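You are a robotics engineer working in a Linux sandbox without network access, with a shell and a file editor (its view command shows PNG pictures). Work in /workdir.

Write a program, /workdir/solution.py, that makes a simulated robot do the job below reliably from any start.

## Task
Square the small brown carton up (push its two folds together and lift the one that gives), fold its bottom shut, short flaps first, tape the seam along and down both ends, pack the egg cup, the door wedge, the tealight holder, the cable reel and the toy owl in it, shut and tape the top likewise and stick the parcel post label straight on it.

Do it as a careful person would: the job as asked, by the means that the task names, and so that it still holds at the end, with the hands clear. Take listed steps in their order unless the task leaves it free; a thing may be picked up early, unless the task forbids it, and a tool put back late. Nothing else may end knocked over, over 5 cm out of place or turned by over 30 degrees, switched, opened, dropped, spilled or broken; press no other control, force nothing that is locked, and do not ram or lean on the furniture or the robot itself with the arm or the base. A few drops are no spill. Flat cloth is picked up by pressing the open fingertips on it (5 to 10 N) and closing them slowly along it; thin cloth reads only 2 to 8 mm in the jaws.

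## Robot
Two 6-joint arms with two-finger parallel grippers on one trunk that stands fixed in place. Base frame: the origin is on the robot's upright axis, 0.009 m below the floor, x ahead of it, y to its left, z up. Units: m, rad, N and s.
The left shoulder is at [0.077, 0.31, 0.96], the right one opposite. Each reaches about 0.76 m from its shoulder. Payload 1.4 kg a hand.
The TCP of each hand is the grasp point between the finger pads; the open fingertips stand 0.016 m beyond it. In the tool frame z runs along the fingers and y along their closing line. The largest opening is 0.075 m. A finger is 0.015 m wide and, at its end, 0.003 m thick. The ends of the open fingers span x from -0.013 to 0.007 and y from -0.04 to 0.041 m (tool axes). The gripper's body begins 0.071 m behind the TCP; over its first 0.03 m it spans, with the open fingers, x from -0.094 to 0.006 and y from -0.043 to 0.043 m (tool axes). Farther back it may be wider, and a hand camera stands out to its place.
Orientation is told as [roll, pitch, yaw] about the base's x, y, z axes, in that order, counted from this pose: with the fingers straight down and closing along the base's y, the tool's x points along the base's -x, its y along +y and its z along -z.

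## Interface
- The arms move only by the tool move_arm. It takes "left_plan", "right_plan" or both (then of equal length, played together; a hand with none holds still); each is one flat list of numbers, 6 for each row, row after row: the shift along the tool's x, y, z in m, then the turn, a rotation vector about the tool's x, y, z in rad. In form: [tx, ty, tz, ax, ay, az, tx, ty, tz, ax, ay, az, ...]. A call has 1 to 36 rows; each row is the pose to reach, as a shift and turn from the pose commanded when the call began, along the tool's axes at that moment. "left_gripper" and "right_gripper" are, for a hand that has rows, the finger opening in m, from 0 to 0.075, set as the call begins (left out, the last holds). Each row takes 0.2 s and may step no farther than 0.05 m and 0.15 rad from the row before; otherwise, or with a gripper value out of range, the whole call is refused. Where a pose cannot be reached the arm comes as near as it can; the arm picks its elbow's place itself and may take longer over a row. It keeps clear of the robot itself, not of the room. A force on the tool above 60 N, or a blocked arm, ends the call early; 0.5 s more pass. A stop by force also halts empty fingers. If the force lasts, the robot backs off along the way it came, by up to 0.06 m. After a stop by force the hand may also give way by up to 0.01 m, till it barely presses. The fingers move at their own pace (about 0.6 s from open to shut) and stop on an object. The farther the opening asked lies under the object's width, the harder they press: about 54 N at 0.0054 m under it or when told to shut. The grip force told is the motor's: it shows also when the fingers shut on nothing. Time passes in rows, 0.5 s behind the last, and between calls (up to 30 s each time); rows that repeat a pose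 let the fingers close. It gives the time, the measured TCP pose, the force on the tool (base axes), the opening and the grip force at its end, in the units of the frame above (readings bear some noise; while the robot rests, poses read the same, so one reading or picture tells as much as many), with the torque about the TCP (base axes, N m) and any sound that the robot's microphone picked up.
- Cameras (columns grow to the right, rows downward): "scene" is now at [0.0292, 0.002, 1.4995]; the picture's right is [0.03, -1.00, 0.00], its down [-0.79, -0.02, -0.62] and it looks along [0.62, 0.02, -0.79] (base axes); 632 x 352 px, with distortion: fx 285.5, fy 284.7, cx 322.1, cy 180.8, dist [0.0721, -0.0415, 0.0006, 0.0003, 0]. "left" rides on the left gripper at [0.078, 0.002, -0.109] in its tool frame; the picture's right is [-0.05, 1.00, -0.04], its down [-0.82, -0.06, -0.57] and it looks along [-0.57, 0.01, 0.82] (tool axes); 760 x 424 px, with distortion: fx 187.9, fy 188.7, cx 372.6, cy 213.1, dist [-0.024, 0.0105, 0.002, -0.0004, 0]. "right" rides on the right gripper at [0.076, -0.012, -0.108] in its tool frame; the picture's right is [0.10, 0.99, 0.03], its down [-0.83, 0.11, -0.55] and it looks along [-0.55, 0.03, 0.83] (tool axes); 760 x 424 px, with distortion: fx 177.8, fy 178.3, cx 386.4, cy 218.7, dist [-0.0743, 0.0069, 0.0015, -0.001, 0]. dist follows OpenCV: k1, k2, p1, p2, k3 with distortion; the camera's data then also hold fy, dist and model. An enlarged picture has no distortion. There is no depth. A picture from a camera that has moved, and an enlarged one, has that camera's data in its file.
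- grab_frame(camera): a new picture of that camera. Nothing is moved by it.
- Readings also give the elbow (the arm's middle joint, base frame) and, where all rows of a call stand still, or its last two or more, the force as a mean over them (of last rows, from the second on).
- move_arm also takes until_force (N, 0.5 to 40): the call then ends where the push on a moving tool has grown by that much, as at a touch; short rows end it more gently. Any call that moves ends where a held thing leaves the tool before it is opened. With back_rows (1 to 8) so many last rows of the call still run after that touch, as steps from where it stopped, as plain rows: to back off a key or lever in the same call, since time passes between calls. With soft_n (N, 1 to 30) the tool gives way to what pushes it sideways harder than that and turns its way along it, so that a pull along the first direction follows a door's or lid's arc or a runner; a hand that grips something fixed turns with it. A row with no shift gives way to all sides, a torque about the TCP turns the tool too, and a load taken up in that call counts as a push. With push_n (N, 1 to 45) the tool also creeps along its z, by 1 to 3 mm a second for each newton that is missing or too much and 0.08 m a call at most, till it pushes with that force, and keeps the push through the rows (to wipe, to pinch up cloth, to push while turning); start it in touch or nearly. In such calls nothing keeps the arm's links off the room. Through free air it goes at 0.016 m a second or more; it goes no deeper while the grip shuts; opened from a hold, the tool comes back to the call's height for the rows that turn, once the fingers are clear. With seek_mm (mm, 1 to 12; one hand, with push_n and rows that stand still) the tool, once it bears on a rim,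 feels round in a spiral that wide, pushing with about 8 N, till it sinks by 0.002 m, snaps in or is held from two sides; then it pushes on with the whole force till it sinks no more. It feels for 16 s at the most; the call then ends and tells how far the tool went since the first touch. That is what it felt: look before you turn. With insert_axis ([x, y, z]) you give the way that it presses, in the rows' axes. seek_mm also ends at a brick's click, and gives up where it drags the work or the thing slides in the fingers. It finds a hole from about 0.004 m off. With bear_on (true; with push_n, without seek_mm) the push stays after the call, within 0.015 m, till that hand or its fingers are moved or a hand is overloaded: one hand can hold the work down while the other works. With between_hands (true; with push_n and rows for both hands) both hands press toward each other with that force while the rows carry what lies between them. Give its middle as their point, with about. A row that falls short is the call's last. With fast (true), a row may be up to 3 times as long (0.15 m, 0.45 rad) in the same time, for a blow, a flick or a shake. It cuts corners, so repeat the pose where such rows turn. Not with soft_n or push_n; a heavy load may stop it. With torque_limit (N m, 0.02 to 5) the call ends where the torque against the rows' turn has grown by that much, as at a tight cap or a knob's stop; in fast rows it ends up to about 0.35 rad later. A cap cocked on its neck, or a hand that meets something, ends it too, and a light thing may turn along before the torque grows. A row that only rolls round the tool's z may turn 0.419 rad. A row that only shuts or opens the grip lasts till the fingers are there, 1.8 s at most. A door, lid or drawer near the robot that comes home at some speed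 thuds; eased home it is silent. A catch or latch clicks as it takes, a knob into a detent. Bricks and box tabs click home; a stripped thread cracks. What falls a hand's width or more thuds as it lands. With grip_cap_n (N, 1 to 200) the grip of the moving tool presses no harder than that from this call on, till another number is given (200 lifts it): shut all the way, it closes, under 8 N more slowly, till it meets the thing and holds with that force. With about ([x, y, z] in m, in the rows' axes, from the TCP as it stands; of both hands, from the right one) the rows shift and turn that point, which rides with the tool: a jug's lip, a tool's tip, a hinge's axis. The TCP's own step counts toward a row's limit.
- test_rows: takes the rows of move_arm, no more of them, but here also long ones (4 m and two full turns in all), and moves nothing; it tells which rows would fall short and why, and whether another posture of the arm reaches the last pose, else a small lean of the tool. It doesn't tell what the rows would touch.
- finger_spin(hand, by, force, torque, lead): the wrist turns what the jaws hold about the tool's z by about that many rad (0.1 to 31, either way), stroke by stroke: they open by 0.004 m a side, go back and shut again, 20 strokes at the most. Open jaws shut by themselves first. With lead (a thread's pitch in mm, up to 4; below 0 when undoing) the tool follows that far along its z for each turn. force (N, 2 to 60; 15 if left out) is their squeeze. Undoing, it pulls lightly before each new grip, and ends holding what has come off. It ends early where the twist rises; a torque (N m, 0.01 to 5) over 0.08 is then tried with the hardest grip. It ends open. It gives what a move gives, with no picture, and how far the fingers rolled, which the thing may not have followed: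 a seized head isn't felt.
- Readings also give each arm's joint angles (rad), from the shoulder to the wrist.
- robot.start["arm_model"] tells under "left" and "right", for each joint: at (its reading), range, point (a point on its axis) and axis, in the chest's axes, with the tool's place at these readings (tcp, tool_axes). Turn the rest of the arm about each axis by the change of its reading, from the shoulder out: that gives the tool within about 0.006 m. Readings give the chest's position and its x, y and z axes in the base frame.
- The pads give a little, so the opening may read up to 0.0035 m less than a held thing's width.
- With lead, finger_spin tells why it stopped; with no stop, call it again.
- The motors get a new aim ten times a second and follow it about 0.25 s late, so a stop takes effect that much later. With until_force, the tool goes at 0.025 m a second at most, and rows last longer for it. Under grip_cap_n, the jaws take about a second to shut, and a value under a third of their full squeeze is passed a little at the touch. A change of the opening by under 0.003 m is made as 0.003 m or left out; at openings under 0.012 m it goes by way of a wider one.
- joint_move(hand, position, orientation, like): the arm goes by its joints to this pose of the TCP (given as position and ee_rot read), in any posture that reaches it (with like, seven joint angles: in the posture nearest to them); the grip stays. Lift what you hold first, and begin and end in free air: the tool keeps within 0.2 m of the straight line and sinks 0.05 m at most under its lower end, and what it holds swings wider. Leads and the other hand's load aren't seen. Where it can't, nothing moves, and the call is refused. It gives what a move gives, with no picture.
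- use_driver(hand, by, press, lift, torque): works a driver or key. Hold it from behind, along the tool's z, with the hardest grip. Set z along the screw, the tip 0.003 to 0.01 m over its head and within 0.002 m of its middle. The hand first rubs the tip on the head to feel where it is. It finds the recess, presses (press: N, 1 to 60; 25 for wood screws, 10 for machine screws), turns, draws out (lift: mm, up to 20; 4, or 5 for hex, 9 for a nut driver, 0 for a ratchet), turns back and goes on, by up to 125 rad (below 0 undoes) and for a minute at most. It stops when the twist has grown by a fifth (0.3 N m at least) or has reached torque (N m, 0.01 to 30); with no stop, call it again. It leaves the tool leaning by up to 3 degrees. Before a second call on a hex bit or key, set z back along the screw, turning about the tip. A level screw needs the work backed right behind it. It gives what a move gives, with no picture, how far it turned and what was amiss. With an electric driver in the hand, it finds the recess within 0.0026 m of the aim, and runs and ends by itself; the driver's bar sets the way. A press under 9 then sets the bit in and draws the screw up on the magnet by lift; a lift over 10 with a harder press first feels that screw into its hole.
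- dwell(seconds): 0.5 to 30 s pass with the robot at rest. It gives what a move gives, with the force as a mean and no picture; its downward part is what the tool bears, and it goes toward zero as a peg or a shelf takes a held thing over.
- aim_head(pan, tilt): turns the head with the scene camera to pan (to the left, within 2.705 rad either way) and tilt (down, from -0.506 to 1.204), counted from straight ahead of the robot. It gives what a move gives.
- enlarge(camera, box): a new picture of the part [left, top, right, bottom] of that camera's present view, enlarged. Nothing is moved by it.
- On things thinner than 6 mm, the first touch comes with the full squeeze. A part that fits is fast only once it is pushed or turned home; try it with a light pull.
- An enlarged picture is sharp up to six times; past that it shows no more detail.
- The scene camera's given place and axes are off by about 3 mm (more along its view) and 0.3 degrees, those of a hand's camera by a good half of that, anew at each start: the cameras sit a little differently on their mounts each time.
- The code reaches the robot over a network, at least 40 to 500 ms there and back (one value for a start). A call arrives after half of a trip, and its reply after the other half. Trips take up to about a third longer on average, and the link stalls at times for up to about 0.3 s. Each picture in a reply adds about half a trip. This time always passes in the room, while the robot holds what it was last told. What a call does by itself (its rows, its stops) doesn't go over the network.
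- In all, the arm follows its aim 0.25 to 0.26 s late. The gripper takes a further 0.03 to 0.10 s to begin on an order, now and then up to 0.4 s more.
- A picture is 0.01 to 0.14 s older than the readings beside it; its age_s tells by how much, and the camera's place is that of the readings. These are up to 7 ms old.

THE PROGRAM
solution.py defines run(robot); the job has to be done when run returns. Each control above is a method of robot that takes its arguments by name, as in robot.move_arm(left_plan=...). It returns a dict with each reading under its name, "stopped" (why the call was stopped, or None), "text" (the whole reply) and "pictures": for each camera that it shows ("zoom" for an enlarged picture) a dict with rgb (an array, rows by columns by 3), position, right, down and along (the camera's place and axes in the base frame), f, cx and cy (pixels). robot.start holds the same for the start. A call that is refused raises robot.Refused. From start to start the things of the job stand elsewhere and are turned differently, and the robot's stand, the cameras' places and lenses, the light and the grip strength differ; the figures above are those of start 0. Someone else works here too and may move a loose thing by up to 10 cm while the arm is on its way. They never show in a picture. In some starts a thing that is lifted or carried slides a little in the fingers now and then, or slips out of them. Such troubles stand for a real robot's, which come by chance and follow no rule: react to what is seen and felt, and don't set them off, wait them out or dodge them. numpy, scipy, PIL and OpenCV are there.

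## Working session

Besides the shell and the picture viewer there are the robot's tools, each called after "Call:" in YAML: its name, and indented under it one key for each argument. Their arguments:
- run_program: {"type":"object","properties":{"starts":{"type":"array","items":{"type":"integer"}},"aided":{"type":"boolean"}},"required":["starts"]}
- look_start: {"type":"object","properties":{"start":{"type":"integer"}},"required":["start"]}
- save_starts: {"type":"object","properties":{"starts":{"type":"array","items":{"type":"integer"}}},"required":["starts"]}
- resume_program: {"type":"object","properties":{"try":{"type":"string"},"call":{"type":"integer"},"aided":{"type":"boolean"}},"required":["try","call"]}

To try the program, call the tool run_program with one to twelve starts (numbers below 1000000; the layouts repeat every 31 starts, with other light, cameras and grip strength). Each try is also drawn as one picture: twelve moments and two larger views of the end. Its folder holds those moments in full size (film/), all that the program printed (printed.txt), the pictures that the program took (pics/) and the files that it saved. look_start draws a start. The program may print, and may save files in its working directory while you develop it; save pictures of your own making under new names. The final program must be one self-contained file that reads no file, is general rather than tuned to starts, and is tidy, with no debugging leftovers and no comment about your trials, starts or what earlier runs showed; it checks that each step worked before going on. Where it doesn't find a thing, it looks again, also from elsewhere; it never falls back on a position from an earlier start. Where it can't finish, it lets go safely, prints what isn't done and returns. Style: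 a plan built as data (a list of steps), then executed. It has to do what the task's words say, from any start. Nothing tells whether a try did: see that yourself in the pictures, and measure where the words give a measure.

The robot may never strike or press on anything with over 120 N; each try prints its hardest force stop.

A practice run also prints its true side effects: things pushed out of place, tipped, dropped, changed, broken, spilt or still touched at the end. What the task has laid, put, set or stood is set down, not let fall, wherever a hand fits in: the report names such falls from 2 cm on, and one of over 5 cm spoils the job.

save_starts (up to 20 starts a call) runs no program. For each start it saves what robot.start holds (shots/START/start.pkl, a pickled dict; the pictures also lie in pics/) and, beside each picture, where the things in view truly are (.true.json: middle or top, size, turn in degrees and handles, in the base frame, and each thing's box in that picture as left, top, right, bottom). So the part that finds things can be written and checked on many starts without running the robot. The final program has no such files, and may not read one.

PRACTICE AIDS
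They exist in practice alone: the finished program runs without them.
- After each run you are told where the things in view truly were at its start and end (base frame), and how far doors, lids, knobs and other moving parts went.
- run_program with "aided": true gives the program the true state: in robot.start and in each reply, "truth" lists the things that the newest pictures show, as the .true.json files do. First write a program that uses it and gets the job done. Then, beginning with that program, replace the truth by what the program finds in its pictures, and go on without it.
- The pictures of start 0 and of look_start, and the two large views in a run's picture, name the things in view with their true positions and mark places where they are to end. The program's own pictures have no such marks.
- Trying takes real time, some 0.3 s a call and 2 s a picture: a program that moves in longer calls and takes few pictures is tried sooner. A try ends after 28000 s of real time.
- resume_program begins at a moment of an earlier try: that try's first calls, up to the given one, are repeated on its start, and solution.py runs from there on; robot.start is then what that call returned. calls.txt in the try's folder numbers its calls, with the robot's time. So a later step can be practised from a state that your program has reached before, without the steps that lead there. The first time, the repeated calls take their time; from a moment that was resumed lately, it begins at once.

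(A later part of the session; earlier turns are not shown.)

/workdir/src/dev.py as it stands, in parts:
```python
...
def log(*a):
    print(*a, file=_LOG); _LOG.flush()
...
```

Call:
run_program:
  starts: [8,9,2,7,10,0,5,16,19,23,13,15]
  aided: true

```text
start 8: the program ran to its end; ended at 2487 s after 896 calls; force stops 0; side effects: none; picture: runs/065_start8/film.png
truly, at the start (base frame, m): small brown carton middle [0.455, -0.203, 0.751], turned -89.0 degrees; egg cup middle [0.54, 0.042, 0.775], turned -149.0 degrees; small brown carton inside top [0.41, -0.204, 0.828], turned -89.0 degrees; door wedge middle [0.689, 0.049, 0.769], turned 43.0 degrees; tealight holder middle [0.614, 0.083, 0.769], turned -68.0 degrees; cable reel middle [0.612, 0.005, 0.765], turned -78.0 degrees; toy owl middle [0.552, 0.098, 0.773], turned -97.0 degrees; parcel post label middle [0.671, -0.143, 0.825], turned -96.0 degrees; small brown carton left bottom flap middle [0.369, -0.169, 0.758], turned to 0.0 degrees (shut 90.0, open 0.0); small brown carton front bottom flap middle [0.366, -0.204, 0.751], turned to 0.0 degrees (shut 90.0, open 0.0); small brown carton left wall middle [0.454, -0.168, 0.758], turned to 2.0 degrees (shut 90.0, open 0.0); small brown carton back bottom flap middle [0.368, -0.354, 0.76], turned to 0.0 degrees (shut 90.0, open 0.0); small brown carton back wall middle [0.457, -0.353, 0.76], turned to 178.0 degrees (shut 90.0, open 0.0); small brown carton left top flap middle [0.539, -0.166, 0.758], turned to 0.0 degrees (shut 90.0, open 0.0); small brown carton front top flap middle [0.544, -0.201, 0.751], turned to 0.0 degrees (shut 90.0, open 0.0); small brown carton back top flap middle [0.546, -0.351, 0.76], turned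 to 0.0 degrees (shut 90.0, open 0.0)
truly, at the end (base frame, m): small brown carton middle [0.461, -0.192, 0.802], turned -93.0 degrees; toy owl middle [0.345, -0.228, 0.776], turned 142.0 degrees; parcel post label middle [0.345, -0.187, 0.855], turned 177.0 degrees; small brown carton right wall middle [0.379, -0.299, 0.802], turned to 90.3 degrees (shut 90.0, open 0.0); small brown carton right top flap middle [0.381, -0.261, 0.849], turned to 90.0 degrees (shut 90.0, open 0.0); blue tape gun middle [0.456, -0.586, 0.778], turned -15.0 degrees; small brown carton back top flap middle [0.345, -0.185, 0.852], turned to 90.3 degrees (shut 90.0, open 0.0); small brown carton back wall middle [0.307, -0.183, 0.802], turned to 89.7 degrees (shut 90.0, open 0.0)
truly, parts that move: small brown carton left bottom flap turns from 90 (shut) to 0 (open) degrees: 0 at the start, -0.8 to 159.2 on the way, 89.7 at the end; small brown carton front bottom flap turns from 90 (shut) to 0 (open) degrees: 0 at the start, -2 to 90.4 on the way, 90 at the end; small brown carton left wall turns from 90 (shut) to 0 (open) degrees: 2 at the start, 2 to 135 on the way, 90.3 at the end; small brown carton back bottom flap turns from 90 (shut) to 0 (open) degrees: 0 at the start, -16.5 to 90.6 on the way, 90 at the end; small brown carton back wall turns from 90 (shut) to 0 (open) degrees: 178 at the start, 45 to 178 on the way, 89.7 at the end; small brown carton left top flap turns from 90 (shut) to 0 (open) degrees: 0 at the start, -1.7 to 135.6 on the way, 90 at the end; small brown carton front top flap turns from 90 (shut) to 0 (open) degrees: 0 at the start, -0.4 to 90.4 on the way, 90.2 at the end; small brown carton back top flap turns from 90 (shut) to 0 (open) degrees: 0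 at the start, -14.6 to 90.4 on the way, 90.3 at the end
tape the top seam from one end: the move was stopped: stopped in row 22 (right hand): the held thing left the tool; the commanded pose is now the measured one
tape the top seam from the other end: the move was stopped: stopped in row 11 (right hand): the held thing left the tool; the commanded pose is now the measured one
put the tape gun back: the move was stopped: stopped in row 12 (right hand): the held thing left the tool; the commanded pose is now the measured one
The parcel is packed, taped and labelled.

start 9: the program ran to its end; ended at 1548 s after 566 calls; force stops 0; side effects: none; picture: runs/065_start9/film.png
truly, at the start (base frame, m): small brown carton middle [0.377, -0.269, 0.735], turned -77.0 degrees; egg cup middle [0.506, 0.015, 0.759], turned 179.0 degrees; small brown carton inside top [0.334, -0.279, 0.812], turned -77.0 degrees; door wedge middle [0.578, -0.016, 0.754], turned 75.0 degrees; tealight holder middle [0.408, -0.077, 0.753], turned -83.0 degrees; cable reel middle [0.503, -0.077, 0.75], turned -20.0 degrees; toy owl middle [0.398, -0.005, 0.756], turned 76.0 degrees; parcel post label middle [0.628, -0.236, 0.809], turned -86.0 degrees; small brown carton left bottom flap middle [0.286, -0.254, 0.742], turned to 0.0 degrees (shut 90.0, open 0.0); small brown carton front bottom flap middle [0.29, -0.289, 0.735], turned to 0.0 degrees (shut 90.0, open 0.0); small brown carton left wall middle [0.369, -0.235, 0.742], turned to 2.0 degrees (shut 90.0, open 0.0); small brown carton back bottom flap middle [0.323, -0.435, 0.744], turned to 0.0 degrees (shut 90.0, open 0.0); small brown carton left top flap middle [0.452, -0.216, 0.742], turned to 0.0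 degrees (shut 90.0, open 0.0); small brown carton front top flap middle [0.464, -0.25, 0.735], turned to 0.0 degrees (shut 90.0, open 0.0); small brown carton back wall middle [0.41, -0.416, 0.744], turned to 178.0 degrees (shut 90.0, open 0.0); small brown carton back top flap middle [0.496, -0.396, 0.744], turned to 0.0 degrees (shut 90.0, open 0.0)
truly, at the end (base frame, m): small brown carton middle [0.463, -0.259, 0.86], turned 98.0 degrees; egg cup middle [0.506, 0.015, 0.759], turned 179.0 degrees; small brown carton inside top [0.387, -0.269, 0.904], turned 98.0 degrees; door wedge middle [0.578, -0.016, 0.754], turned 75.0 degrees; tealight holder middle [0.408, -0.077, 0.753], turned -83.0 degrees; cable reel middle [0.503, -0.077, 0.75], turned -20.0 degrees; toy owl middle [0.398, -0.005, 0.756], turned 76.0 degrees; parcel post label middle [0.628, -0.236, 0.809], turned -86.0 degrees; small brown carton back wall middle [0.311, -0.276, 0.86], turned to 91.6 degrees (shut 90.0, open 0.0); small brown carton left bottom flap middle [0.398, -0.34, 0.906], turned to 90.5 degrees (shut 90.0, open 0.0); small brown carton left wall middle [0.402, -0.378, 0.86], turned to 88.4 degrees (shut 90.0, open 0.0); small brown carton back bottom flap middle [0.348, -0.271, 0.91], turned to 90.4 degrees (shut 90.0, open 0.0); small brown carton back top flap middle [0.31, -0.276, 0.771], turned to -0.2 degrees (shut 90.0, open 0.0); small brown carton left top flap middle [0.402, -0.378, 0.775], turned to -0.0 degrees (shut 90.0, open 0.0); small brown carton front bottom flap middle [0.426, -0.264, 0.91], turned to 90.3 degrees (shut 90.0, open 0.0); blue tape gun middle [0.41, -0.678, 0.762], turned -125.0 degrees
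truly, parts that move: small brown carton left bottom flap turns from 90 (shut) to 0 (open) degrees: 0 at the start, -2.3 to 145 on the way, 90.5 at the end; small brown carton front bottom flap turns from 90 (shut) to 0 (open) degrees: 0 at the start, -2.6 to 90.4 on the way, 90.3 at the end; small brown carton left wall turns from 90 (shut) to 0 (open) degrees: 2 at the start, 2 to 135 on the way, 88.4 at the end; small brown carton back bottom flap turns from 90 (shut) to 0 (open) degrees: 0 at the start, -13.3 to 90.5 on the way, 90.4 at the end; small brown carton left top flap turns from 90 (shut) to 0 (open) degrees: 0 at the start, -0.1 to 0 on the way, -0 at the end; small brown carton front top flap turns from 90 (shut) to 0 (open) degrees: 0 at the start, -0.7 to 3.1 on the way, 0.7 at the end; small brown carton back wall turns from 90 (shut) to 0 (open) degrees: 178 at the start, 45 to 178 on the way, 91.6 at the end; small brown carton back top flap turns from 90 (shut) to 0 (open) degrees: 0 at the start, -0.2 to 2.4 on the way, -0.2 at the end
tape the bottom seam from the other end: the tape gun has slid in the hand
tape the bottom seam from the other end: the tape gun has slid in the hand
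tape the bottom seam from the other end: the tape gun has slid in the hand
tape the bottom seam from the other end: the tape gun has slid in the hand
tape the bottom seam from the other end: the tape gun has slid in the hand
tape the bottom seam from the other end: the tape has not stuck all along the seam
tape the bottom seam from the other end: the tape gun has slid in the hand
tape the bottom seam from the other end: the tape gun has slid in the hand
Not done: tape the bottom seam from the other end; turn the carton over; pack the egg cup; pack the door wedge; pack the tealight holder; pack the cable reel; pack the toy owl; fold the short top flaps; fold the long top flaps; tape the top seam from one end; turn the carton end for end; tape the top seam from the other end; stick the label on; put the tape gun back.

start 2: the program ran to its end; ended at 2224 s after 774 calls; force stops 0; side effects: none; picture: runs/065_start2/film.png
truly, at the start (base frame, m): small brown carton middle [0.43, -0.085, 0.739], turned -68.0 degrees; egg cup middle [0.382, 0.135, 0.763], turned -155.0 degrees; small brown carton inside top [0.388, -0.102, 0.815], turned -68.0 degrees; door wedge middle [0.436, 0.265, 0.758], turned -69.0 degrees; tealight holder middle [0.434, 0.175, 0.757], turned -117.0 degrees; cable reel middle [0.381, 0.214, 0.753], turned -17.0 degrees; toy owl middle [0.312, 0.195, 0.761], turned -76.0 degrees; parcel post label middle [0.653, -0.005, 0.812], turned -61.0 degrees; small brown carton left bottom flap middle [0.338, -0.084, 0.745], turned to 0.0 degrees (shut 90.0, open 0.0); small brown carton front bottom flap middle [0.347, -0.118, 0.739], turned to 0.0 degrees (shut 90.0, open 0.0); small brown carton left wall middle [0.416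, -0.052, 0.745], turned to 2.0 degrees (shut 90.0, open 0.0); small brown carton back bottom flap middle [0.404, -0.257, 0.748], turned to 0.0 degrees (shut 90.0, open 0.0); small brown carton back wall middle [0.486, -0.223, 0.748], turned to 178.0 degrees (shut 90.0, open 0.0); small brown carton left top flap middle [0.495, -0.02, 0.745], turned to 0.0 degrees (shut 90.0, open 0.0); small brown carton front top flap middle [0.512, -0.051, 0.739], turned to 0.0 degrees (shut 90.0, open 0.0); small brown carton back top flap middle [0.569, -0.19, 0.748], turned to 0.0 degrees (shut 90.0, open 0.0)
truly, at the end (base frame, m): small brown carton middle [0.438, -0.189, 0.789], turned -87.0 degrees; toy owl middle [0.332, -0.231, 0.764], turned 172.0 degrees; parcel post label middle [0.329, -0.186, 0.842], turned 3.0 degrees; small brown carton right wall middle [0.366, -0.303, 0.789], turned to 91.4 degrees (shut 90.0, open 0.0); small brown carton right top flap middle [0.365, -0.264, 0.836], turned to 90.0 degrees (shut 90.0, open 0.0); small brown carton back top flap middle [0.322, -0.191, 0.84], turned to 90.3 degrees (shut 90.0, open 0.0); small brown carton back wall middle [0.284, -0.192, 0.789], turned to 88.6 degrees (shut 90.0, open 0.0)
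truly, parts that move: small brown carton left bottom flap turns from 90 (shut) to 0 (open) degrees: 0 at the start, -0.1 to 144.5 on the way, 89.7 at the end; small brown carton front bottom flap turns from 90 (shut) to 0 (open) degrees: 0 at the start, -2 to 90.5 on the way, 90 at the end; small brown carton left wall turns from 90 (shut) to 0 (open) degrees: 2 at the start, 2 to 135 on the way, 91.4 at the end; small brown carton back bottom flap turns from 90 (shut) to 0 (open) degrees: 0 at the start, -16.5 to 90.4 on the way, 90 at the end; small brown carton back wall turns from 90 (shut) to 0 (open) degrees: 178 at the start, 45 to 178 on the way, 88.6 at the end; small brown carton left top flap turns from 90 (shut) to 0 (open) degrees: 0 at the start, -0.5 to 141.1 on the way, 90 at the end; small brown carton front top flap turns from 90 (shut) to 0 (open) degrees: 0 at the start, -2.5 to 90.3 on the way, 90.2 at the end; small brown carton back top flap turns from 90 (shut) to 0 (open) degrees: 0 at the start, -15.9 to 90.4 on the way, 90.3 at the end
The parcel is packed, taped and labelled.

start 7: the program ran to its end; ended at 2553 s after 913 calls; force stops 0; side effects: none; picture: runs/065_start7/film.png
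truly, at the start (base frame, m): small brown carton middle [0.413, -0.189, 0.741], turned -119.0 degrees; egg cup middle [0.413, 0.156, 0.764], turned 114.0 degrees; small brown carton inside top [0.374, -0.167, 0.818], turned -119.0 degrees; door wedge middle [0.425, 0.228, 0.759], turned -5.0 degrees; tealight holder middle [0.503, 0.107, 0.758], turned 173.0 degrees; cable reel middle [0.49, 0.177, 0.755], turned -173.0 degrees; toy owl middle [0.45, 0.077, 0.764], turned 8.0 degrees; parcel post label middle [0.629, -0.154, 0.814], turned -96.0 degrees; small brown carton left bottom flap middle [0.356, -0.117, 0.747], turned to 0.0 degrees (shut 90.0, open 0.0); small brown carton front bottom flap middle [0.335, -0.145, 0.741], turned to 0.0 degrees (shut 90.0, open 0.0); small brown carton back bottom flap middle [0.262, -0.276, 0.75], turned to 0.0 degrees (shut 90.0, open 0.0); small brown carton left wall middle [0.43, -0.158, 0.747], turned to 2.0 degrees (shut 90.0, open 0.0); small brown carton back wall middle [0.339, -0.319, 0.75], turned to 178.0 degrees (shut 90.0, open 0.0); small brown carton right bottom flap middle [0.248, -0.308, 0.744], turned to -0.0 degrees (shut 90.0, open 0.0); small brown carton left top flap middle [0.504, -0.2, 0.747], turned to 0.0 degrees (shut 90.0, open 0.0); small brown carton front top flap middle [0.49, -0.232, 0.741], turned to 0.0 degrees (shut 90.0, open 0.0)
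truly, at the end (base frame, m): small brown carton middle [0.453, -0.175, 0.792], turned -82.0 degrees; small brown carton inside top [0.377, -0.185, 0.747], turned -82.0 degrees; cable reel middle [0.387, -0.122, 0.759], turned 5.0 degrees; toy owl middle [0.331, -0.21, 0.764], turned -127.0 degrees; parcel post label middle [0.337, -0.19, 0.844], turned -172.0 degrees; small brown carton right top flap middle [0.387, -0.258, 0.838], turned to 90.1 degrees (shut 90.0, open 0.0); small brown carton right wall middle [0.392, -0.296, 0.792], turned to 89.9 degrees (shut 90.0, open 0.0); small brown carton back wall middle [0.301, -0.196, 0.792], turned to 90.1 degrees (shut 90.0, open 0.0); small brown carton back top flap middle [0.339, -0.19, 0.842], turned to 90.3 degrees (shut 90.0, open 0.0)
truly, parts that move: small brown carton left bottom flap turns from 90 (shut) to 0 (open) degrees: 0 at the start, -0.8 to 159.4 on the way, 89.7 at the end; small brown carton front bottom flap turns from 90 (shut) to 0 (open) degrees: 0 at the start, -0.4 to 90.6 on the way, 90 at the end; small brown carton back bottom flap turns from 90 (shut) to 0 (open) degrees: 0 at the start, -12.8 to 90.7 on the way, 90 at the end; small brown carton left wall turns from 90 (shut) to 0 (open) degrees: 2 at the start, 2 to 135 on the way, 89.9 at the end; small brown carton back wall turns from 90 (shut) to 0 (open) degrees: 178 at the start, 45 to 178 on the way, 90.1 at the end; small brown carton right bottom flap turns from 90 (shut) to 0 (open) degrees: -0 at the start, -0.5 to 144.9 on the way, 89.7 at the end; small brown carton left top flap turns from 90 (shut) to 0 (open) degrees: 0 at the start, -1.4 to 137.3 on the way, 90 at the end; small brown carton front top flap turns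 from 90 (shut) to 0 (open) degrees: 0 at the start, -0.7 to 90.4 on the way, 90.2 at the end
tape the bottom seam from one end: the tape gun has slid in the hand
pack the tealight holder: the move was stopped: stopped in row 9 (right hand): the held thing left the tool; the commanded pose is now the measured one
pack the tealight holder: the tealight holder has slipped out of the hand
pack the tealight holder: the tealight holder has been moved
tape the top seam from one end: the tape gun has slid in the hand
tape the top seam from one end: the tape gun has slid in the hand
tape the top seam from one end: the move was stopped: stopped in row 27 (right hand): the held thing left the tool; the commanded pose is now the measured one
put the tape gun back: the move was stopped: stopped in row 6 (right hand): the held thing left the tool; the commanded pose is now the measured one
The parcel is packed, taped and labelled.

start 10: the program ran to its end; ended at 986 s after 401 calls; force stops 0; side effects: none; picture: runs/065_start10/film.png
truly, at the start (base frame, m): small brown carton middle [0.395, -0.265, 0.738], turned -105.0 degrees; egg cup middle [0.377, 0.096, 0.759], turned 172.0 degrees; small brown carton inside top [0.352, -0.254, 0.814], turned -105.0 degrees; door wedge middle [0.533, 0.141, 0.756], turned 92.0 degrees; tealight holder middle [0.451, 0.164, 0.755], turned -132.0 degrees; cable reel middle [0.442, 0.072, 0.752], turned 114.0 degrees; toy owl middle [0.388, 0.149, 0.76], turned -179.0 degrees; parcel post label middle [0.674, -0.197, 0.811], turned -82.0 degrees; small brown carton left bottom flap middle [0.322, -0.21, 0.744], turned to 0.0 degrees (shut 90.0, open 0.0); small brown carton front bottom flap middle [0.309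, -0.243, 0.738], turned to 0.0 degrees (shut 90.0, open 0.0); small brown carton left wall middle [0.404, -0.231, 0.744], turned to 2.0 degrees (shut 90.0, open 0.0); small brown carton back bottom flap middle [0.271, -0.388, 0.747], turned to 0.0 degrees (shut 90.0, open 0.0); small brown carton back wall middle [0.357, -0.41, 0.747], turned to 178.0 degrees (shut 90.0, open 0.0); small brown carton left top flap middle [0.486, -0.253, 0.744], turned to 0.0 degrees (shut 90.0, open 0.0); small brown carton front top flap middle [0.481, -0.288, 0.738], turned to 0.0 degrees (shut 90.0, open 0.0); small brown carton back top flap middle [0.443, -0.433, 0.747], turned to 0.0 degrees (shut 90.0, open 0.0)
truly, at the end (base frame, m): small brown carton middle [0.316, -0.196, 0.862], turned -84.0 degrees; egg cup middle [0.377, 0.096, 0.759], turned 172.0 degrees; small brown carton inside top [0.392, -0.188, 0.907], turned -84.0 degrees; door wedge middle [0.533, 0.141, 0.756], turned 92.0 degrees; tealight holder middle [0.451, 0.164, 0.755], turned -132.0 degrees; cable reel middle [0.442, 0.072, 0.752], turned 114.0 degrees; toy owl middle [0.388, 0.149, 0.76], turned -179.0 degrees; parcel post label middle [0.674, -0.197, 0.811], turned -82.0 degrees; small brown carton right bottom flap middle [0.403, -0.28, 0.938], turned to 41.7 degrees (shut 90.0, open 0.0); small brown carton front bottom flap middle [0.315, -0.196, 0.951], turned to -1.5 degrees (shut 90.0, open 0.0); small brown carton right wall middle [0.404, -0.306, 0.862], turned to 85.4 degrees (shut 90.0, open 0.0); blue tape gun middle [0.319, -0.744, 0.765], turned -129.0 degrees; small brown carton right top flap middle [0.403, -0.305, 0.777], turned to 0.6 degrees (shut 90.0, open 0.0); small brown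 carton front top flap middle [0.316, -0.196, 0.773], turned to 0.3 degrees (shut 90.0, open 0.0)
truly, parts that move: small brown carton left bottom flap turns from 90 (shut) to 0 (open) degrees: 0 at the start, -0.5 to 70.9 on the way, 40.7 at the end; small brown carton front bottom flap turns from 90 (shut) to 0 (open) degrees: 0 at the start, -5.6 to 0.2 on the way, -1.5 at the end; small brown carton left wall turns from 90 (shut) to 0 (open) degrees: 2 at the start, 2 to 135 on the way, 85.4 at the end; small brown carton back bottom flap turns from 90 (shut) to 0 (open) degrees: 0 at the start, -14.6 to 0.1 on the way, -1.6 at the end; small brown carton back wall turns from 90 (shut) to 0 (open) degrees: 178 at the start, 45 to 178 on the way, 94.6 at the end; small brown carton left top flap turns from 90 (shut) to 0 (open) degrees: 0 at the start, 0 to 1.3 on the way, 0.8 at the end; small brown carton front top flap turns from 90 (shut) to 0 (open) degrees: 0 at the start, -0.6 to 2 on the way, 0.3 at the end; small brown carton back top flap turns from 90 (shut) to 0 (open) degrees: 0 at the start, 0 to 2.4 on the way, 0.7 at the end
fold the short bottom flaps: a flap does not give
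fold the short bottom flaps: a flap does not give
fold the short bottom flaps: a flap does not give
fold the short bottom flaps: a flap does not give
fold the short bottom flaps: a flap does not give
fold the short bottom flaps: a flap does not give
fold the short bottom flaps: a flap does not give
fold the short bottom flaps: a flap does not give
Not done: fold the short bottom flaps; fold the long bottom flaps; tape the bottom seam from one end; turn the carton end for end; tape the bottom seam from the other end; turn the carton over; pack the egg cup; pack the door wedge; pack the tealight holder; pack the cable reel; pack the toy owl; fold the short top flaps; fold the long top flaps; tape the top seam from one end; turn the carton end for end; tape the top seam from the other end; stick the label on; put the tape gun back.

start 0: the program ran to its end; ended at 1448 s after 512 calls; force stops 0; side effects: none; picture: runs/065_start0/film.png
truly, at the start (base frame, m): small brown carton middle [0.521, -0.143, 0.751], turned -82.0 degrees; egg cup middle [0.568, 0.104, 0.775], turned 25.0 degrees; small brown carton inside top [0.477, -0.149, 0.827], turned -82.0 degrees; door wedge middle [0.442, 0.177, 0.767], turned 55.0 degrees; tealight holder middle [0.473, 0.108, 0.767], turned -14.0 degrees; cable reel middle [0.508, 0.167, 0.765], turned -167.0 degrees; toy owl middle [0.519, 0.07, 0.772], turned 157.0 degrees; parcel post label middle [0.753, -0.106, 0.824], turned -77.0 degrees; small brown carton left bottom flap middle [0.432, -0.12, 0.757], turned to 0.0 degrees (shut 90.0, open 0.0); small brown carton front bottom flap middle [0.433, -0.155, 0.751], turned to 0.0 degrees (shut 90.0, open 0.0); small brown carton back bottom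 flap middle [0.453, -0.303, 0.76], turned to 0.0 degrees (shut 90.0, open 0.0); small brown carton left wall middle [0.516, -0.108, 0.757], turned to 2.0 degrees (shut 90.0, open 0.0); small brown carton back wall middle [0.541, -0.291, 0.76], turned to 178.0 degrees (shut 90.0, open 0.0); small brown carton left top flap middle [0.601, -0.097, 0.757], turned to 0.0 degrees (shut 90.0, open 0.0); small brown carton front top flap middle [0.609, -0.131, 0.751], turned to 0.0 degrees (shut 90.0, open 0.0); small brown carton back top flap middle [0.629, -0.279, 0.76], turned to 0.0 degrees (shut 90.0, open 0.0)
truly, at the end (base frame, m): small brown carton middle [0.398, -0.14, 0.875], turned -91.0 degrees; egg cup middle [0.568, 0.104, 0.775], turned 25.0 degrees; small brown carton inside top [0.475, -0.141, 0.92], turned -91.0 degrees; door wedge middle [0.442, 0.177, 0.767], turned 55.0 degrees; tealight holder middle [0.473, 0.108, 0.767], turned -14.0 degrees; cable reel middle [0.508, 0.167, 0.765], turned -167.0 degrees; toy owl middle [0.519, 0.07, 0.772], turned 157.0 degrees; parcel post label middle [0.753, -0.106, 0.824], turned -77.0 degrees
truly, parts that move: small brown carton left bottom flap turns from 90 (shut) to 0 (open) degrees: 0 at the start, -0.9 to 144.4 on the way, 90 at the end; small brown carton front bottom flap turns from 90 (shut) to 0 (open) degrees: 0 at the start, -2.3 to 90.3 on the way, 90.3 at the end; small brown carton back bottom flap turns from 90 (shut) to 0 (open) degrees: 0 at the start, -18.3 to 90.4 on the way, 90.3 at the end; small brown carton left wall turns from 90 (shut) to 0 (open) degrees: 2 at the start, 2 to 135 on the way, 90.2 at the end; small brown carton back wall turns from 90 (shut) to 0 (open)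 degrees: 178 at the start, 45 to 178 on the way, 89.8 at the end; small brown carton left top flap turns from 90 (shut) to 0 (open) degrees: 0 at the start, 0 to 1 on the way, 0.9 at the end; small brown carton front top flap turns from 90 (shut) to 0 (open) degrees: 0 at the start, 0 to 2.4 on the way, 0.8 at the end; small brown carton back top flap turns from 90 (shut) to 0 (open) degrees: 0 at the start, -0.1 to 1.1 on the way, 0.3 at the end
tape the bottom seam from one end: the roller has slipped off the edge
tape the bottom seam from one end: the move was stopped: stopped in row 6 (right hand): the held thing left the tool; the commanded pose is now the measured one
tape the bottom seam from one end: the roller has slipped off the edge
tape the bottom seam from one end: the roller has slipped off the edge
tape the bottom seam from one end: the roller has slipped off the edge
tape the bottom seam from one end: the roller has slipped off the edge
tape the bottom seam from one end: the roller has slipped off the edge
tape the bottom seam from one end: the roller has slipped off the edge
Not done: tape the bottom seam from one end; turn the carton end for end; tape the bottom seam from the other end; turn the carton over; pack the egg cup; pack the door wedge; pack the tealight holder; pack the cable reel; pack the toy owl; fold the short top flaps; fold the long top flaps; tape the top seam from one end; turn the carton end for end; tape the top seam from the other end; stick the label on; put the tape gun back.

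start 5: the program ran to its end; ended at 1424 s after 457 calls; force stops 0; side effects: none; picture: runs/065_start5/film.png
truly, at the start (base frame, m): small brown carton middle [0.487, -0.073, 0.747], turned -75.0 degrees; egg cup middle [0.559, 0.182, 0.769], turned -156.0 degrees; small brown carton inside top [0.444, -0.084, 0.824], turned -75.0 degrees; door wedge middle [0.62, 0.311, 0.766], turned 145.0 degrees; tealight holder middle [0.576, 0.246, 0.764], turned 179.0 degrees; cable reel middle [0.67, 0.229, 0.762], turned 19.0 degrees; toy owl middle [0.653, 0.153, 0.769], turned -177.0 degrees; parcel post label middle [0.736, 0.014, 0.821], turned -95.0 degrees; small brown carton left bottom flap middle [0.396, -0.061, 0.754], turned to 0.0 degrees (shut 90.0, open 0.0); small brown carton front bottom flap middle [0.401, -0.096, 0.747], turned to 0.0 degrees (shut 90.0, open 0.0); small brown carton left wall middle [0.478, -0.039, 0.754], turned to 2.0 degrees (shut 90.0, open 0.0); small brown carton back bottom flap middle [0.441, -0.241, 0.756], turned to 0.0 degrees (shut 90.0, open 0.0); small brown carton back wall middle [0.527, -0.217, 0.756], turned to 178.0 degrees (shut 90.0, open 0.0); small brown carton left top flap middle [0.559, -0.016, 0.754], turned to 0.0 degrees (shut 90.0, open 0.0); small brown carton front top flap middle [0.573, -0.049, 0.747], turned to 0.0 degrees (shut 90.0, open 0.0); small brown carton back top flap middle [0.612, -0.194, 0.756], turned to 0.0 degrees (shut 90.0, open 0.0)
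truly, at the end (base frame, m): small brown carton middle [0.537, -0.161, 0.872], turned 94.0 degrees; egg cup middle [0.561, 0.193, 0.769], turned -155.0 degrees; small brown carton inside top [0.461, -0.166, 0.916], turned 94.0 degrees; door wedge middle [0.621, 0.313, 0.766], turned 145.0 degrees; tealight holder middle [0.577, 0.248, 0.764], turned 178.0 degrees; cable reel middle [0.67, 0.23, 0.762], turned 19.0 degrees; toy owl middle [0.653, 0.154, 0.769], turned -177.0 degrees; parcel post label middle [0.736, 0.014, 0.821], turned -95.0 degrees
truly, parts that move: small brown carton left bottom flap turns from 90 (shut) to 0 (open) degrees: 0 at the start, -0.1 to 159.7 on the way, 97.2 at the end; small brown carton front bottom flap turns from 90 (shut) to 0 (open) degrees: 0 at the start, -3.4 to 90.5 on the way, 90.5 at the end; small brown carton left wall turns from 90 (shut) to 0 (open) degrees: 2 at the start, 2 to 135 on the way, 87.6 at the end; small brown carton back bottom flap turns from 90 (shut) to 0 (open) degrees: 0 at the start, -15.3 to 90.5 on the way, 90.3 at the end; small brown carton back wall turns from 90 (shut) to 0 (open) degrees: 178 at the start, 45 to 178 on the way, 92.4 at the end; small brown carton left top flap turns from 90 (shut) to 0 (open) degrees: 0 at the start, 0 to 1.6 on the way, 1.2 at the end; small brown carton front top flap turns from 90 (shut) to 0 (open) degrees: 0 at the start, -0.2 to 1.6 on the way, 0.4 at the end; small brown carton back top flap turns from 90 (shut) to 0 (open) degrees: 0 at the start, -0.4 to 1.9 on the way, 0.9 at the end
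calibrate the left hand: the left hand does not find the carton where the head saw it
square the carton up: the carton is not square
tape the bottom seam from the other end: the move was stopped: stopped in row 23 (right hand): the held thing left the tool; the commanded pose is now the measured one
tape the bottom seam from the other end: the tape gun is not to be seen
tape the bottom seam from the other end: the tape gun is not to be seen
tape the bottom seam from the other end: the tape gun is not in the hand
tape the bottom seam from the other end: the tape gun is not to be seen
tape the bottom seam from the other end: the right arm cannot reach there
tape the bottom seam from the other end: the tape gun is not to be seen
tape the bottom seam from the other end: the tape gun is not to be seen
Not done: tape the bottom seam from the other end; turn the carton over; pack the egg cup; pack the door wedge; pack the tealight holder; pack the cable reel; pack the toy owl; fold the short top flaps; fold the long top flaps; tape the top seam from one end; turn the carton end for end; tape the top seam from the other end; stick the label on; put the tape gun back.

start 16: the program ran to its end; ended at 533 s after 217 calls; force stops 0; side effects: order box left bottom is still touched; order box right bottom is still touched; picture: runs/065_start16/film.png
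truly, at the start (base frame, m): small brown carton middle [0.506, -0.226, 0.746], turned -79.0 degrees; egg cup middle [0.499, 0.053, 0.768], turned -144.0 degrees; small brown carton inside top [0.462, -0.234, 0.823], turned -79.0 degrees; door wedge middle [0.644, 0.119, 0.765], turned -103.0 degrees; tealight holder middle [0.566, 0.048, 0.764], turned -59.0 degrees; cable reel middle [0.587, 0.128, 0.762], turned 107.0 degrees; toy owl middle [0.51, 0.131, 0.767], turned 95.0 degrees; parcel post label middle [0.722, -0.084, 0.819], turned -74.0 degrees; small brown carton left bottom flap middle [0.416, -0.207, 0.752], turned to 0.0 degrees (shut 90.0, open 0.0); small brown carton front bottom flap middle [0.419, -0.243, 0.746], turned to 0.0 degrees (shut 90.0, open 0.0); small brown carton left wall middle [0.5, -0.192, 0.752], turned to 2.0 degrees (shut 90.0, open 0.0); small brown carton back bottom flap middle [0.447, -0.39, 0.755], turned to 0.0 degrees (shut 90.0, open 0.0); small brown carton left top flap middle [0.583, -0.176, 0.752], turned to 0.0 degrees (shut 90.0, open 0.0); small brown carton back wall middle [0.534, -0.374, 0.755], turned to 178.0 degrees (shut 90.0, open 0.0); small brown carton front top flap middle [0.594, -0.21, 0.746], turned to 0.0 degrees (shut 90.0, open 0.0); small brown carton back top flap middle [0.621, -0.357, 0.755], turned to 0.0 degrees (shut 90.0, open 0.0)
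truly, at the end (base frame, m): small brown carton middle [0.364, -0.159, 0.871], turned -91.0 degrees; egg cup middle [0.499, 0.053, 0.768], turned -144.0 degrees; small brown carton inside top [0.44, -0.16, 0.915], turned -91.0 degrees; door wedge middle [0.644, 0.119, 0.765], turned -103.0 degrees; tealight holder middle [0.566, 0.048, 0.764], turned -59.0 degrees; toy owl middle [0.51, 0.131, 0.767], turned 95.0 degrees; parcel post label middle [0.722, -0.084, 0.819], turned -74.0 degrees; small brown carton left bottom flap middle [0.442, -0.061, 0.882], turned to 159.7 degrees (shut 90.0, open 0.0); small brown carton right bottom flap middle [0.439, -0.233, 0.921], turned to 85.0 degrees (shut 90.0, open 0.0); small brown carton left wall middle [0.442, -0.047, 0.871], turned to 90.1 degrees (shut 90.0, open 0.0); small brown carton right wall middle [0.439, -0.271, 0.871], turned to 90.1 degrees (shut 90.0, open 0.0); small brown carton left top flap middle [0.442, -0.048, 0.786], turned to 1.2 degrees (shut 90.0, open 0.0); small brown carton back bottom flap middle [0.52, -0.16, 0.959], turned to -3.8 degrees (shut 90.0, open 0.0); small brown carton front bottom flap middle [0.363, -0.159, 0.959], turned to -1.3 degrees (shut 90.0, open 0.0); small brown carton back wall middle [0.517, -0.16, 0.871], turned to 89.9 degrees (shut 90.0, open 0.0); small brown carton front top flap middle [0.365, -0.159, 0.782], turned to 1.6 degrees (shut 90.0, open 0.0)
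truly, parts that move: small brown carton left bottom flap turns from 90 (shut) to 0 (open) degrees: 0 at the start, -0.5 to 159.7 on the way, 159.7 at the end; small brown carton front bottom flap turns from 90 (shut) to 0 (open) degrees: 0 at the start, -2.6 to 1 on the way, -1.3 at the end; small brown carton left wall turns from 90 (shut) to 0 (open) degrees: 2 at the start, 2 to 135 on the way, 90.1 at the end; small brown carton back bottom flap turns from 90 (shut) to 0 (open) degrees: 0 at the start, -15.8 to 0.1 on the way, -3.8 at the end; small brown carton left top flap turns from 90 (shut) to 0 (open) degrees: 0 at the start, 0 to 1.2 on the way, 1.2 at the end; small brown carton back wall turns from 90 (shut) to 0 (open) degrees: 178 at the start, 45 to 178 on the way, 89.9 at the end; small brown carton front top flap turns from 90 (shut) to 0 (open) degrees: 0 at the start, 0 to 2.2 on the way, 1.6 at the end; small brown carton back top flap turns from 90 (shut) to 0 (open) degrees: 0 at the start, 0 to 1.4 on the way, 1.4 at the end
fold the short bottom flaps: a flap does not give
fold the short bottom flaps: the move was stopped: out of reach
fold the short bottom flaps: the move was stopped: out of reach
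fold the short bottom flaps: the move was stopped: out of reach
fold the short bottom flaps: the move was stopped: out of reach
fold the short bottom flaps: the move was stopped: out of reach
fold the short bottom flaps: the move was stopped: out of reach
fold the short bottom flaps: the move was stopped: out of reach
let go: the move was stopped: out of reach
let go: the move was stopped: out of reach
let go: the move was stopped: out of reach
let go: the move was stopped: out of reach
let go: the move was stopped: out of reach
let go: the move was stopped: out of reach
let go: the move was stopped: out of reach
let go: the move was stopped: out of reach
Not done: fold the short bottom flaps; fold the long bottom flaps; tape the bottom seam from one end; turn the carton end for end; tape the bottom seam from the other end; turn the carton over; pack the egg cup; pack the door wedge; pack the tealight holder; pack the cable reel; pack the toy owl; fold the short top flaps; fold the long top flaps; tape the top seam from one end; turn the carton end for end; tape the top seam from the other end; stick the label on; put the tape gun back.

start 19: the program ran to its end; ended at 2623 s after 831 calls; force stops 0; side effects: none; picture: runs/065_start19/film.png
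truly, at the start (base frame, m): small brown carton middle [0.545, -0.185, 0.736], turned -103.0 degrees; egg cup middle [0.646, 0.052, 0.76], turned -55.0 degrees; small brown carton inside top [0.501, -0.175, 0.813], turned -103.0 degrees; door wedge middle [0.555, 0.172, 0.755], turned 19.0 degrees; tealight holder middle [0.563, 0.109, 0.753], turned 134.0 degrees; cable reel middle [0.629, 0.117, 0.751], turned -73.0 degrees; toy owl middle [0.587, 0.05, 0.757], turned 126.0 degrees; parcel post label middle [0.755, -0.122, 0.81], turned -89.0 degrees; small brown carton back bottom flap middle [0.424, -0.31, 0.746], turned to 0.0 degrees (shut 90.0, open 0.0); small brown carton front bottom flap middle [0.458, -0.164, 0.736], turned to 0.0 degrees (shut 90.0, open 0.0); small brown carton right bottom flap middle [0.42, -0.345, 0.739], turned to -0.0 degrees (shut 90.0, open 0.0); small brown carton left bottom flap middle [0.47, -0.131, 0.743], turned to 0.0 degrees (shut 90.0, open 0.0); small brown carton back wall middle [0.51, -0.331, 0.746], turned to 178.0 degrees (shut 90.0, open 0.0); small brown carton left wall middle [0.553, -0.151, 0.743], turned to 2.0 degrees (shut 90.0, open 0.0); small brown carton back top flap middle [0.597, -0.351, 0.746], turned to 0.0 degrees (shut 90.0, open 0.0); small brown carton front top flap middle [0.631, -0.205, 0.736], turned to 0.0 degrees (shut 90.0, open 0.0)
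truly, at the end (base frame, m): small brown carton middle [0.543, -0.18, 0.787], turned -88.0 degrees; small brown carton inside top [0.466, -0.183, 0.743], turned -88.0 degrees; toy owl middle [0.434, -0.231, 0.761], turned 63.0 degrees; parcel post label middle [0.438, -0.183, 0.84], turned 3.0 degrees
truly, parts that move: small brown carton back bottom flap turns from 90 (shut) to 0 (open) degrees: 0 at the start, -16.4 to 90.7 on the way, 90 at the end; small brown carton front bottom flap turns from 90 (shut) to 0 (open) degrees: 0 at the start, -2.6 to 90.5 on the way, 90 at the end; small brown carton right bottom flap turns from 90 (shut) to 0 (open) degrees: -0 at the start, -0 to 157.9 on the way, 89.7 at the end; small brown carton left bottom flap turns from 90 (shut) to 0 (open) degrees: 0 at the start, -0.9 to 144.9 on the way, 89.7 at the end; small brown carton back wall turns from 90 (shut) to 0 (open) degrees: 178 at the start, 45 to 178 on the way, 91.4 at the end; small brown carton left wall turns from 90 (shut) to 0 (open) degrees: 2 at the start, 2 to 135 on the way, 88.6 at the end; small brown carton back top flap turns from 90 (shut) to 0 (open) degrees: 0 at the start, -8.1 to 90.4 on the way, 90.3 at the end; small brown carton front top flap turns from 90 (shut) to 0 (open) degrees: 0 at the start, -2 to 90.3 on the way, 90.2 at the end
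fold the long bottom flaps: the long flaps have sprung back
turn the carton over: the carton has been moved
pack the tealight holder: the tealight holder has been moved
The parcel is packed, taped and labelled.

start 23: the program ran to its end; ended at 2352 s after 796 calls; force stops 0; side effects: none; picture: runs/065_start23/film.png
truly, at the start (base frame, m): egg cup middle [0.573, 0.132, 0.761], turned -161.0 degrees; small brown carton inside top [0.446, -0.142, 0.816], turned -108.0 degrees; door wedge middle [0.49, 0.157, 0.756], turned 135.0 degrees; tealight holder middle [0.637, 0.215, 0.758], turned -145.0 degrees; cable reel middle [0.537, 0.188, 0.753], turned 13.0 degrees; toy owl middle [0.658, 0.153, 0.761], turned 85.0 degrees; parcel post label middle [0.754, -0.112, 0.812], turned -123.0 degrees; small brown carton front bottom flap middle [0.404, -0.128, 0.739], turned to 0.0 degrees (shut 90.0, open 0.0); small brown carton left bottom flap middle [0.418, -0.096, 0.745], turned to 0.0 degrees (shut 90.0, open 0.0); small brown carton back bottom flap middle [0.357, -0.271, 0.748], turned to 0.0 degrees (shut 90.0, open 0.0); small brown carton left wall middle [0.499, -0.122, 0.745], turned to 2.0 degrees (shut 90.0, open 0.0); small brown carton back wall middle [0.442, -0.298, 0.748], turned to 178.0 degrees (shut 90.0, open 0.0); small brown carton front top flap middle [0.573, -0.183, 0.739], turned to 0.0 degrees (shut 90.0, open 0.0); small brown carton left top flap middle [0.58, -0.149, 0.745], turned to 0.0 degrees (shut 90.0, open 0.0); small brown carton back top flap middle [0.526, -0.326, 0.748], turned to 0.0 degrees (shut 90.0, open 0.0); order tray middle [0.566, 0.157, 0.745], turned -77.0 degrees
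truly, at the end (base frame, m): small brown carton middle [0.508, -0.187, 0.79], turned -90.0 degrees; small brown carton inside top [0.432, -0.187, 0.745], turned -90.0 degrees; toy owl middle [0.381, -0.201, 0.76], turned -88.0 degrees; parcel post label middle [0.406, -0.176, 0.843], turned -2.0 degrees; small brown carton right wall middle [0.431, -0.298, 0.79], turned to 90.1 degrees (shut 90.0, open 0.0); small brown carton right top flap middle [0.431, -0.26, 0.836], turned to 90.0 degrees (shut 90.0, open 0.0)
truly, parts that move: small brown carton front bottom flap turns from 90 (shut) to 0 (open) degrees: 0 at the start, -6.4 to 90.4 on the way, 90 at the end; small brown carton left bottom flap turns from 90 (shut) to 0 (open) degrees: 0 at the start, 0 to 156 on the way, 89.7 at the end; small brown carton back bottom flap turns from 90 (shut) to 0 (open) degrees: 0 at the start, -17.6 to 90.5 on the way, 90 at the end; small brown carton left wall turns from 90 (shut) to 0 (open) degrees: 2 at the start, 2 to 135 on the way, 90.1 at the end; small brown carton back wall turns from 90 (shut) to 0 (open) degrees: 178 at the start, 45 to 178 on the way, 89.9 at the end; small brown carton front top flap turns from 90 (shut) to 0 (open) degrees: 0 at the start, -1 to 90.3 on the way, 90.1 at the end; small brown carton left top flap turns from 90 (shut) to 0 (open) degrees: 0 at the start, -3.5 to 138.1 on the way, 90 at the end; small brown carton back top flap turns from 90 (shut) to 0 (open) degrees: 0 at the start, -11.7 to 90.4 on the way, 90.3 at the end
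fold the short bottom flaps: a flap does not give
pack the toy owl: the move was stopped: stopped in row 21 (left hand): the held thing left the tool; the commanded pose is now the measured one
The parcel is packed, taped and labelled.

start 13: the program ran to its end; ended at 2566 s after 942 calls; force stops 0; side effects: none; picture: runs/065_start13/film.png
truly, at the start (base frame, m): small brown carton middle [0.377, -0.102, 0.737], turned -86.0 degrees; egg cup middle [0.586, 0.361, 0.762], turned 87.0 degrees; small brown carton inside top [0.332, -0.105, 0.814], turned -86.0 degrees; door wedge middle [0.439, 0.267, 0.755], turned 123.0 degrees; tealight holder middle [0.505, 0.32, 0.756], turned -143.0 degrees; cable reel middle [0.549, 0.245, 0.752], turned -110.0 degrees; toy owl middle [0.602, 0.27, 0.759], turned -86.0 degrees; parcel post label middle [0.614, -0.002, 0.811], turned -97.0 degrees; small brown carton left bottom flap middle [0.29, -0.073, 0.744], turned to 0.0 degrees (shut 90.0, open 0.0); small brown carton front bottom flap middle [0.288, -0.108, 0.737], turned to 0.0 degrees (shut 90.0, open 0.0); small brown carton left wall middle [0.374, -0.067, 0.744], turned to 2.0 degrees (shut 90.0, open 0.0); small brown carton back bottom flap middle [0.3, -0.258, 0.746], turned to 0.0 degrees (shut 90.0, open 0.0); small brown carton left top flap middle [0.459, -0.06, 0.744], turned to 0.0 degrees (shut 90.0, open 0.0); small brown carton front top flap middle [0.466, -0.095, 0.737], turned to 0.0 degrees (shut 90.0, open 0.0); small brown carton back wall middle [0.388, -0.251, 0.746], turned to 178.0 degrees (shut 90.0, open 0.0); small brown carton back top flap middle [0.477, -0.244, 0.746], turned to 0.0 degrees (shut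 90.0, open 0.0)
truly, at the end (base frame, m): small brown carton middle [0.464, -0.182, 0.788], turned -85.0 degrees; small brown carton inside top [0.387, -0.189, 0.743], turned -85.0 degrees; toy owl middle [0.356, -0.226, 0.762], turned 109.0 degrees; parcel post label middle [0.357, -0.201, 0.84], turned -174.0 degrees; small brown carton right top flap middle [0.394, -0.263, 0.835], turned to 90.0 degrees (shut 90.0, open 0.0); small brown carton right wall middle [0.398, -0.301, 0.788], turned to 89.3 degrees (shut 90.0, open 0.0); small brown carton back wall middle [0.311, -0.198, 0.788], turned to 90.7 degrees (shut 90.0, open 0.0); small brown carton back top flap middle [0.349, -0.194, 0.838], turned to 90.3 degrees (shut 90.0, open 0.0)
truly, parts that move: small brown carton left bottom flap turns from 90 (shut) to 0 (open) degrees: 0 at the start, -0.5 to 151.2 on the way, 89.7 at the end; small brown carton front bottom flap turns from 90 (shut) to 0 (open) degrees: 0 at the start, -6.4 to 90.4 on the way, 90 at the end; small brown carton left wall turns from 90 (shut) to 0 (open) degrees: 2 at the start, 2 to 135 on the way, 89.3 at the end; small brown carton back bottom flap turns from 90 (shut) to 0 (open) degrees: 0 at the start, -17.1 to 90.5 on the way, 90 at the end; small brown carton left top flap turns from 90 (shut) to 0 (open) degrees: 0 at the start, -1 to 133.4 on the way, 90 at the end; small brown carton front top flap turns from 90 (shut) to 0 (open) degrees: 0 at the start, -0.2 to 90.3 on the way, 90.2 at the end; small brown carton back wall turns from 90 (shut) to 0 (open) degrees: 178 at the start, 45 to 178 on the way, 90.7 at the end; small brown carton back top flap turns from 90 (shut) to 0 (open) degrees: 0 at the start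, -15.5 to 90.4 on the way, 90.3 at the end
fold the short bottom flaps: a flap does not give
fold the short bottom flaps: a flap does not give
tape the bottom seam from the other end: the tape gun has slid in the hand
turn the carton over: the right arm finds no free way
turn the carton over: the right arm finds no free way
tape the top seam from one end: the tape gun has slid in the hand
tape the top seam from one end: the tape gun has slid in the hand
The parcel is packed, taped and labelled.

start 15: the program ran to its end; ended at 2086 s after 715 calls; force stops 0; side effects: none; picture: runs/065_start15/film.png
truly, at the start (base frame, m): small brown carton middle [0.389, -0.275, 0.742], turned -73.0 degrees; egg cup middle [0.556, 0.099, 0.765], turned -60.0 degrees; small brown carton inside top [0.347, -0.288, 0.819], turned -73.0 degrees; door wedge middle [0.403, 0.051, 0.76], turned -92.0 degrees; tealight holder middle [0.496, 0.106, 0.759], turned 110.0 degrees; cable reel middle [0.474, 0.04, 0.757], turned 30.0 degrees; toy owl middle [0.565, 0.021, 0.763], turned 128.0 degrees; parcel post label middle [0.657, -0.181, 0.815], turned -59.0 degrees; small brown carton front bottom flap middle [0.304, -0.301, 0.742], turned to 0.0 degrees (shut 90.0, open 0.0); small brown carton left bottom flap middle [0.298, -0.266, 0.749], turned to 0.0 degrees (shut 90.0, open 0.0); small brown carton back bottom flap middle [0.347, -0.444, 0.751], turned to 0.0 degrees (shut 90.0, open 0.0); small brown carton left wall middle [0.379, -0.241, 0.749], turned to 2.0 degrees (shut 90.0, open 0.0); small brown carton back wall middle [0.432, -0.419, 0.751], turned to 178.0 degrees (shut 90.0, open 0.0); small brown carton front top flap middle [0.474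, -0.25, 0.742], turned to 0.0 degrees (shut 90.0, open 0.0); small brown carton left top flap middle [0.461, -0.217, 0.749], turned to 0.0 degrees (shut 90.0, open 0.0); small brown carton back top flap middle [0.517, -0.393, 0.751], turned to 0.0 degrees (shut 90.0, open 0.0)
truly, at the end (base frame, m): small brown carton middle [0.463, -0.196, 0.793], turned -87.0 degrees; small brown carton inside top [0.387, -0.2, 0.748], turned -87.0 degrees; toy owl middle [0.352, -0.241, 0.766], turned -4.0 degrees; parcel post label middle [0.353, -0.2, 0.846], turned 4.0 degrees; small brown carton right wall middle [0.392, -0.311, 0.793], turned to 90.5 degrees (shut 90.0, open 0.0); small brown carton right top flap middle [0.39, -0.273, 0.839], turned to 90.0 degrees (shut 90.0, open 0.0); small brown carton back wall middle [0.31, -0.202, 0.793], turned to 89.5 degrees (shut 90.0, open 0.0); small brown carton back top flap middle [0.348, -0.2, 0.843], turned to 90.3 degrees (shut 90.0, open 0.0)
truly, parts that move: small brown carton front bottom flap turns from 90 (shut) to 0 (open) degrees: 0 at the start, -1.4 to 90.6 on the way, 90 at the end; small brown carton left bottom flap turns from 90 (shut) to 0 (open) degrees: 0 at the start, -0.9 to 153.4 on the way, 89.7 at the end; small brown carton back bottom flap turns from 90 (shut) to 0 (open) degrees: 0 at the start, -16.5 to 90.6 on the way, 90 at the end; small brown carton left wall turns from 90 (shut) to 0 (open) degrees: 2 at the start, 2 to 135 on the way, 90.5 at the end; small brown carton back wall turns from 90 (shut) to 0 (open) degrees: 178 at the start, 45 to 178 on the way, 89.5 at the end; small brown carton front top flap turns from 90 (shut) to 0 (open) degrees: 0 at the start, -3 to 90.3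 on the way, 89.9 at the end; small brown carton left top flap turns from 90 (shut) to 0 (open) degrees: 0 at the start, -1.4 to 134.2 on the way, 90 at the end; small brown carton back top flap turns from 90 (shut) to 0 (open) degrees: 0 at the start, -17.1 to 90.4 on the way, 90.3 at the end
The parcel is packed, taped and labelled.
```

```bash
cd /workdir && cat > tmp/sf.py <<'E'
import glob,re,sys
for d in sorted(glob.glob('runs/%s_start*'%sys.argv[1])):
    T=open(d+'/log.txt').read()
    for part in T.split('===== ')[1:]:
        if part.startswith('stand the') or part.startswith('fold the short bot'):
            L=[l for l in part.split('\n') if ' lw:' in l]
            lw=[re.search(r' lw:(\d+)',l).group(1) for l in L if 'gain' not in l]
            G=[l for l in L if 'gain' in l][1::2]
            fl=['%s/%s/%s'%tuple(re.search(r' %s:(-?\d+)'%k,l).group(1) for k in ('lbf','rbf','lw')) for l in G]
            if part.startswith('stand'): s=' '.join(lw); continue
            if 'attempt 0' in part[:50] or 'XXXX' not in part: print(d[10:],part[35:37],s,'|',*lw[:5],'|',len(G),*(fl if len(fl)<9 else fl[1::2]),'FAIL' if 'XXXX' in part else '')
E
python3 tmp/sf.py 065
```

```text
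tart0  0 89 88 | 86 86 86 85 93 | 7 42/41/85 59/61/86 81/81/87 101/101/87 120/117/87 135/134/87 144/142/93 
tart10  0 85 85 | 85 85 84 84 84 | 18 48/53/85 57/59/85 60/61/85 62/61/85 62/62/85 63/62/85 63/63/85 64/63/85 64/63/85 FAIL
tart13  0 79 79 | 79 81 81 82 83 | 18 49/56/83 57/63/83 59/64/83 60/64/83 60/65/84 61/65/84 62/65/84 62/65/84 63/66/84 FAIL
tart13  2 79 79 | 87 87 | 6 73/74/87 86/86/87 106/108/87 124/123/87 141/143/87 151/148/87 
tart15  0 89 89 | 87 87 87 86 87 | 7 40/38/86 55/55/86 72/71/87 97/94/87 121/117/87 143/139/87 153/149/87 
tart16  0 88 88 | 86 86 86 86 90 | 18 55/63/86 71/76/86 73/76/86 75/77/86 75/77/86 76/78/86 118/97/90 140/120/90 159/139/90 FAIL
tart19  0 87 87 | 85 85 85 85 94 | 7 39/42/85 54/56/85 68/73/86 89/91/87 121/119/87 143/148/87 144/157/94 
tart2  0 86 86 | 86 86 85 85 85 | 7 42/44/84 54/59/85 72/79/87 97/96/87 116/117/87 137/137/87 144/156/87 
tart23  0 86 85 | 84 84 84 84 87 | 18 50/59/84 60/66/84 62/67/84 63/68/84 63/69/84 64/69/84 75/77/87 145/106/92 151/139/87 FAIL
tart23  1 86 85 | 92 92 92 | 6 89/76/92 100/95/92 122/114/92 136/131/92 153/149/92 156/150/92 
tart5  0 80 79 | 84 84 84 84 87 | 7 40/42/84 52/56/85 70/75/86 93/99/87 125/115/87 145/137/87 159/152/87 
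tart7  0 86 86 | 86 92 91 91 91 | 7 40/42/90 56/59/90 78/81/90 105/101/90 126/115/90 145/132/90 159/144/90 
tart8  0 88 87 | 87 87 86 86 86 | 7 40/41/85 54/58/85 69/75/86 91/91/87 118/109/87 133/124/87 159/145/87 
tart9  0 88 87 | 81 81 84 84 84 | 7 40/42/85 54/58/85 69/72/86 95/92/87 125/113/87 144/133/87 145/149/87 
```

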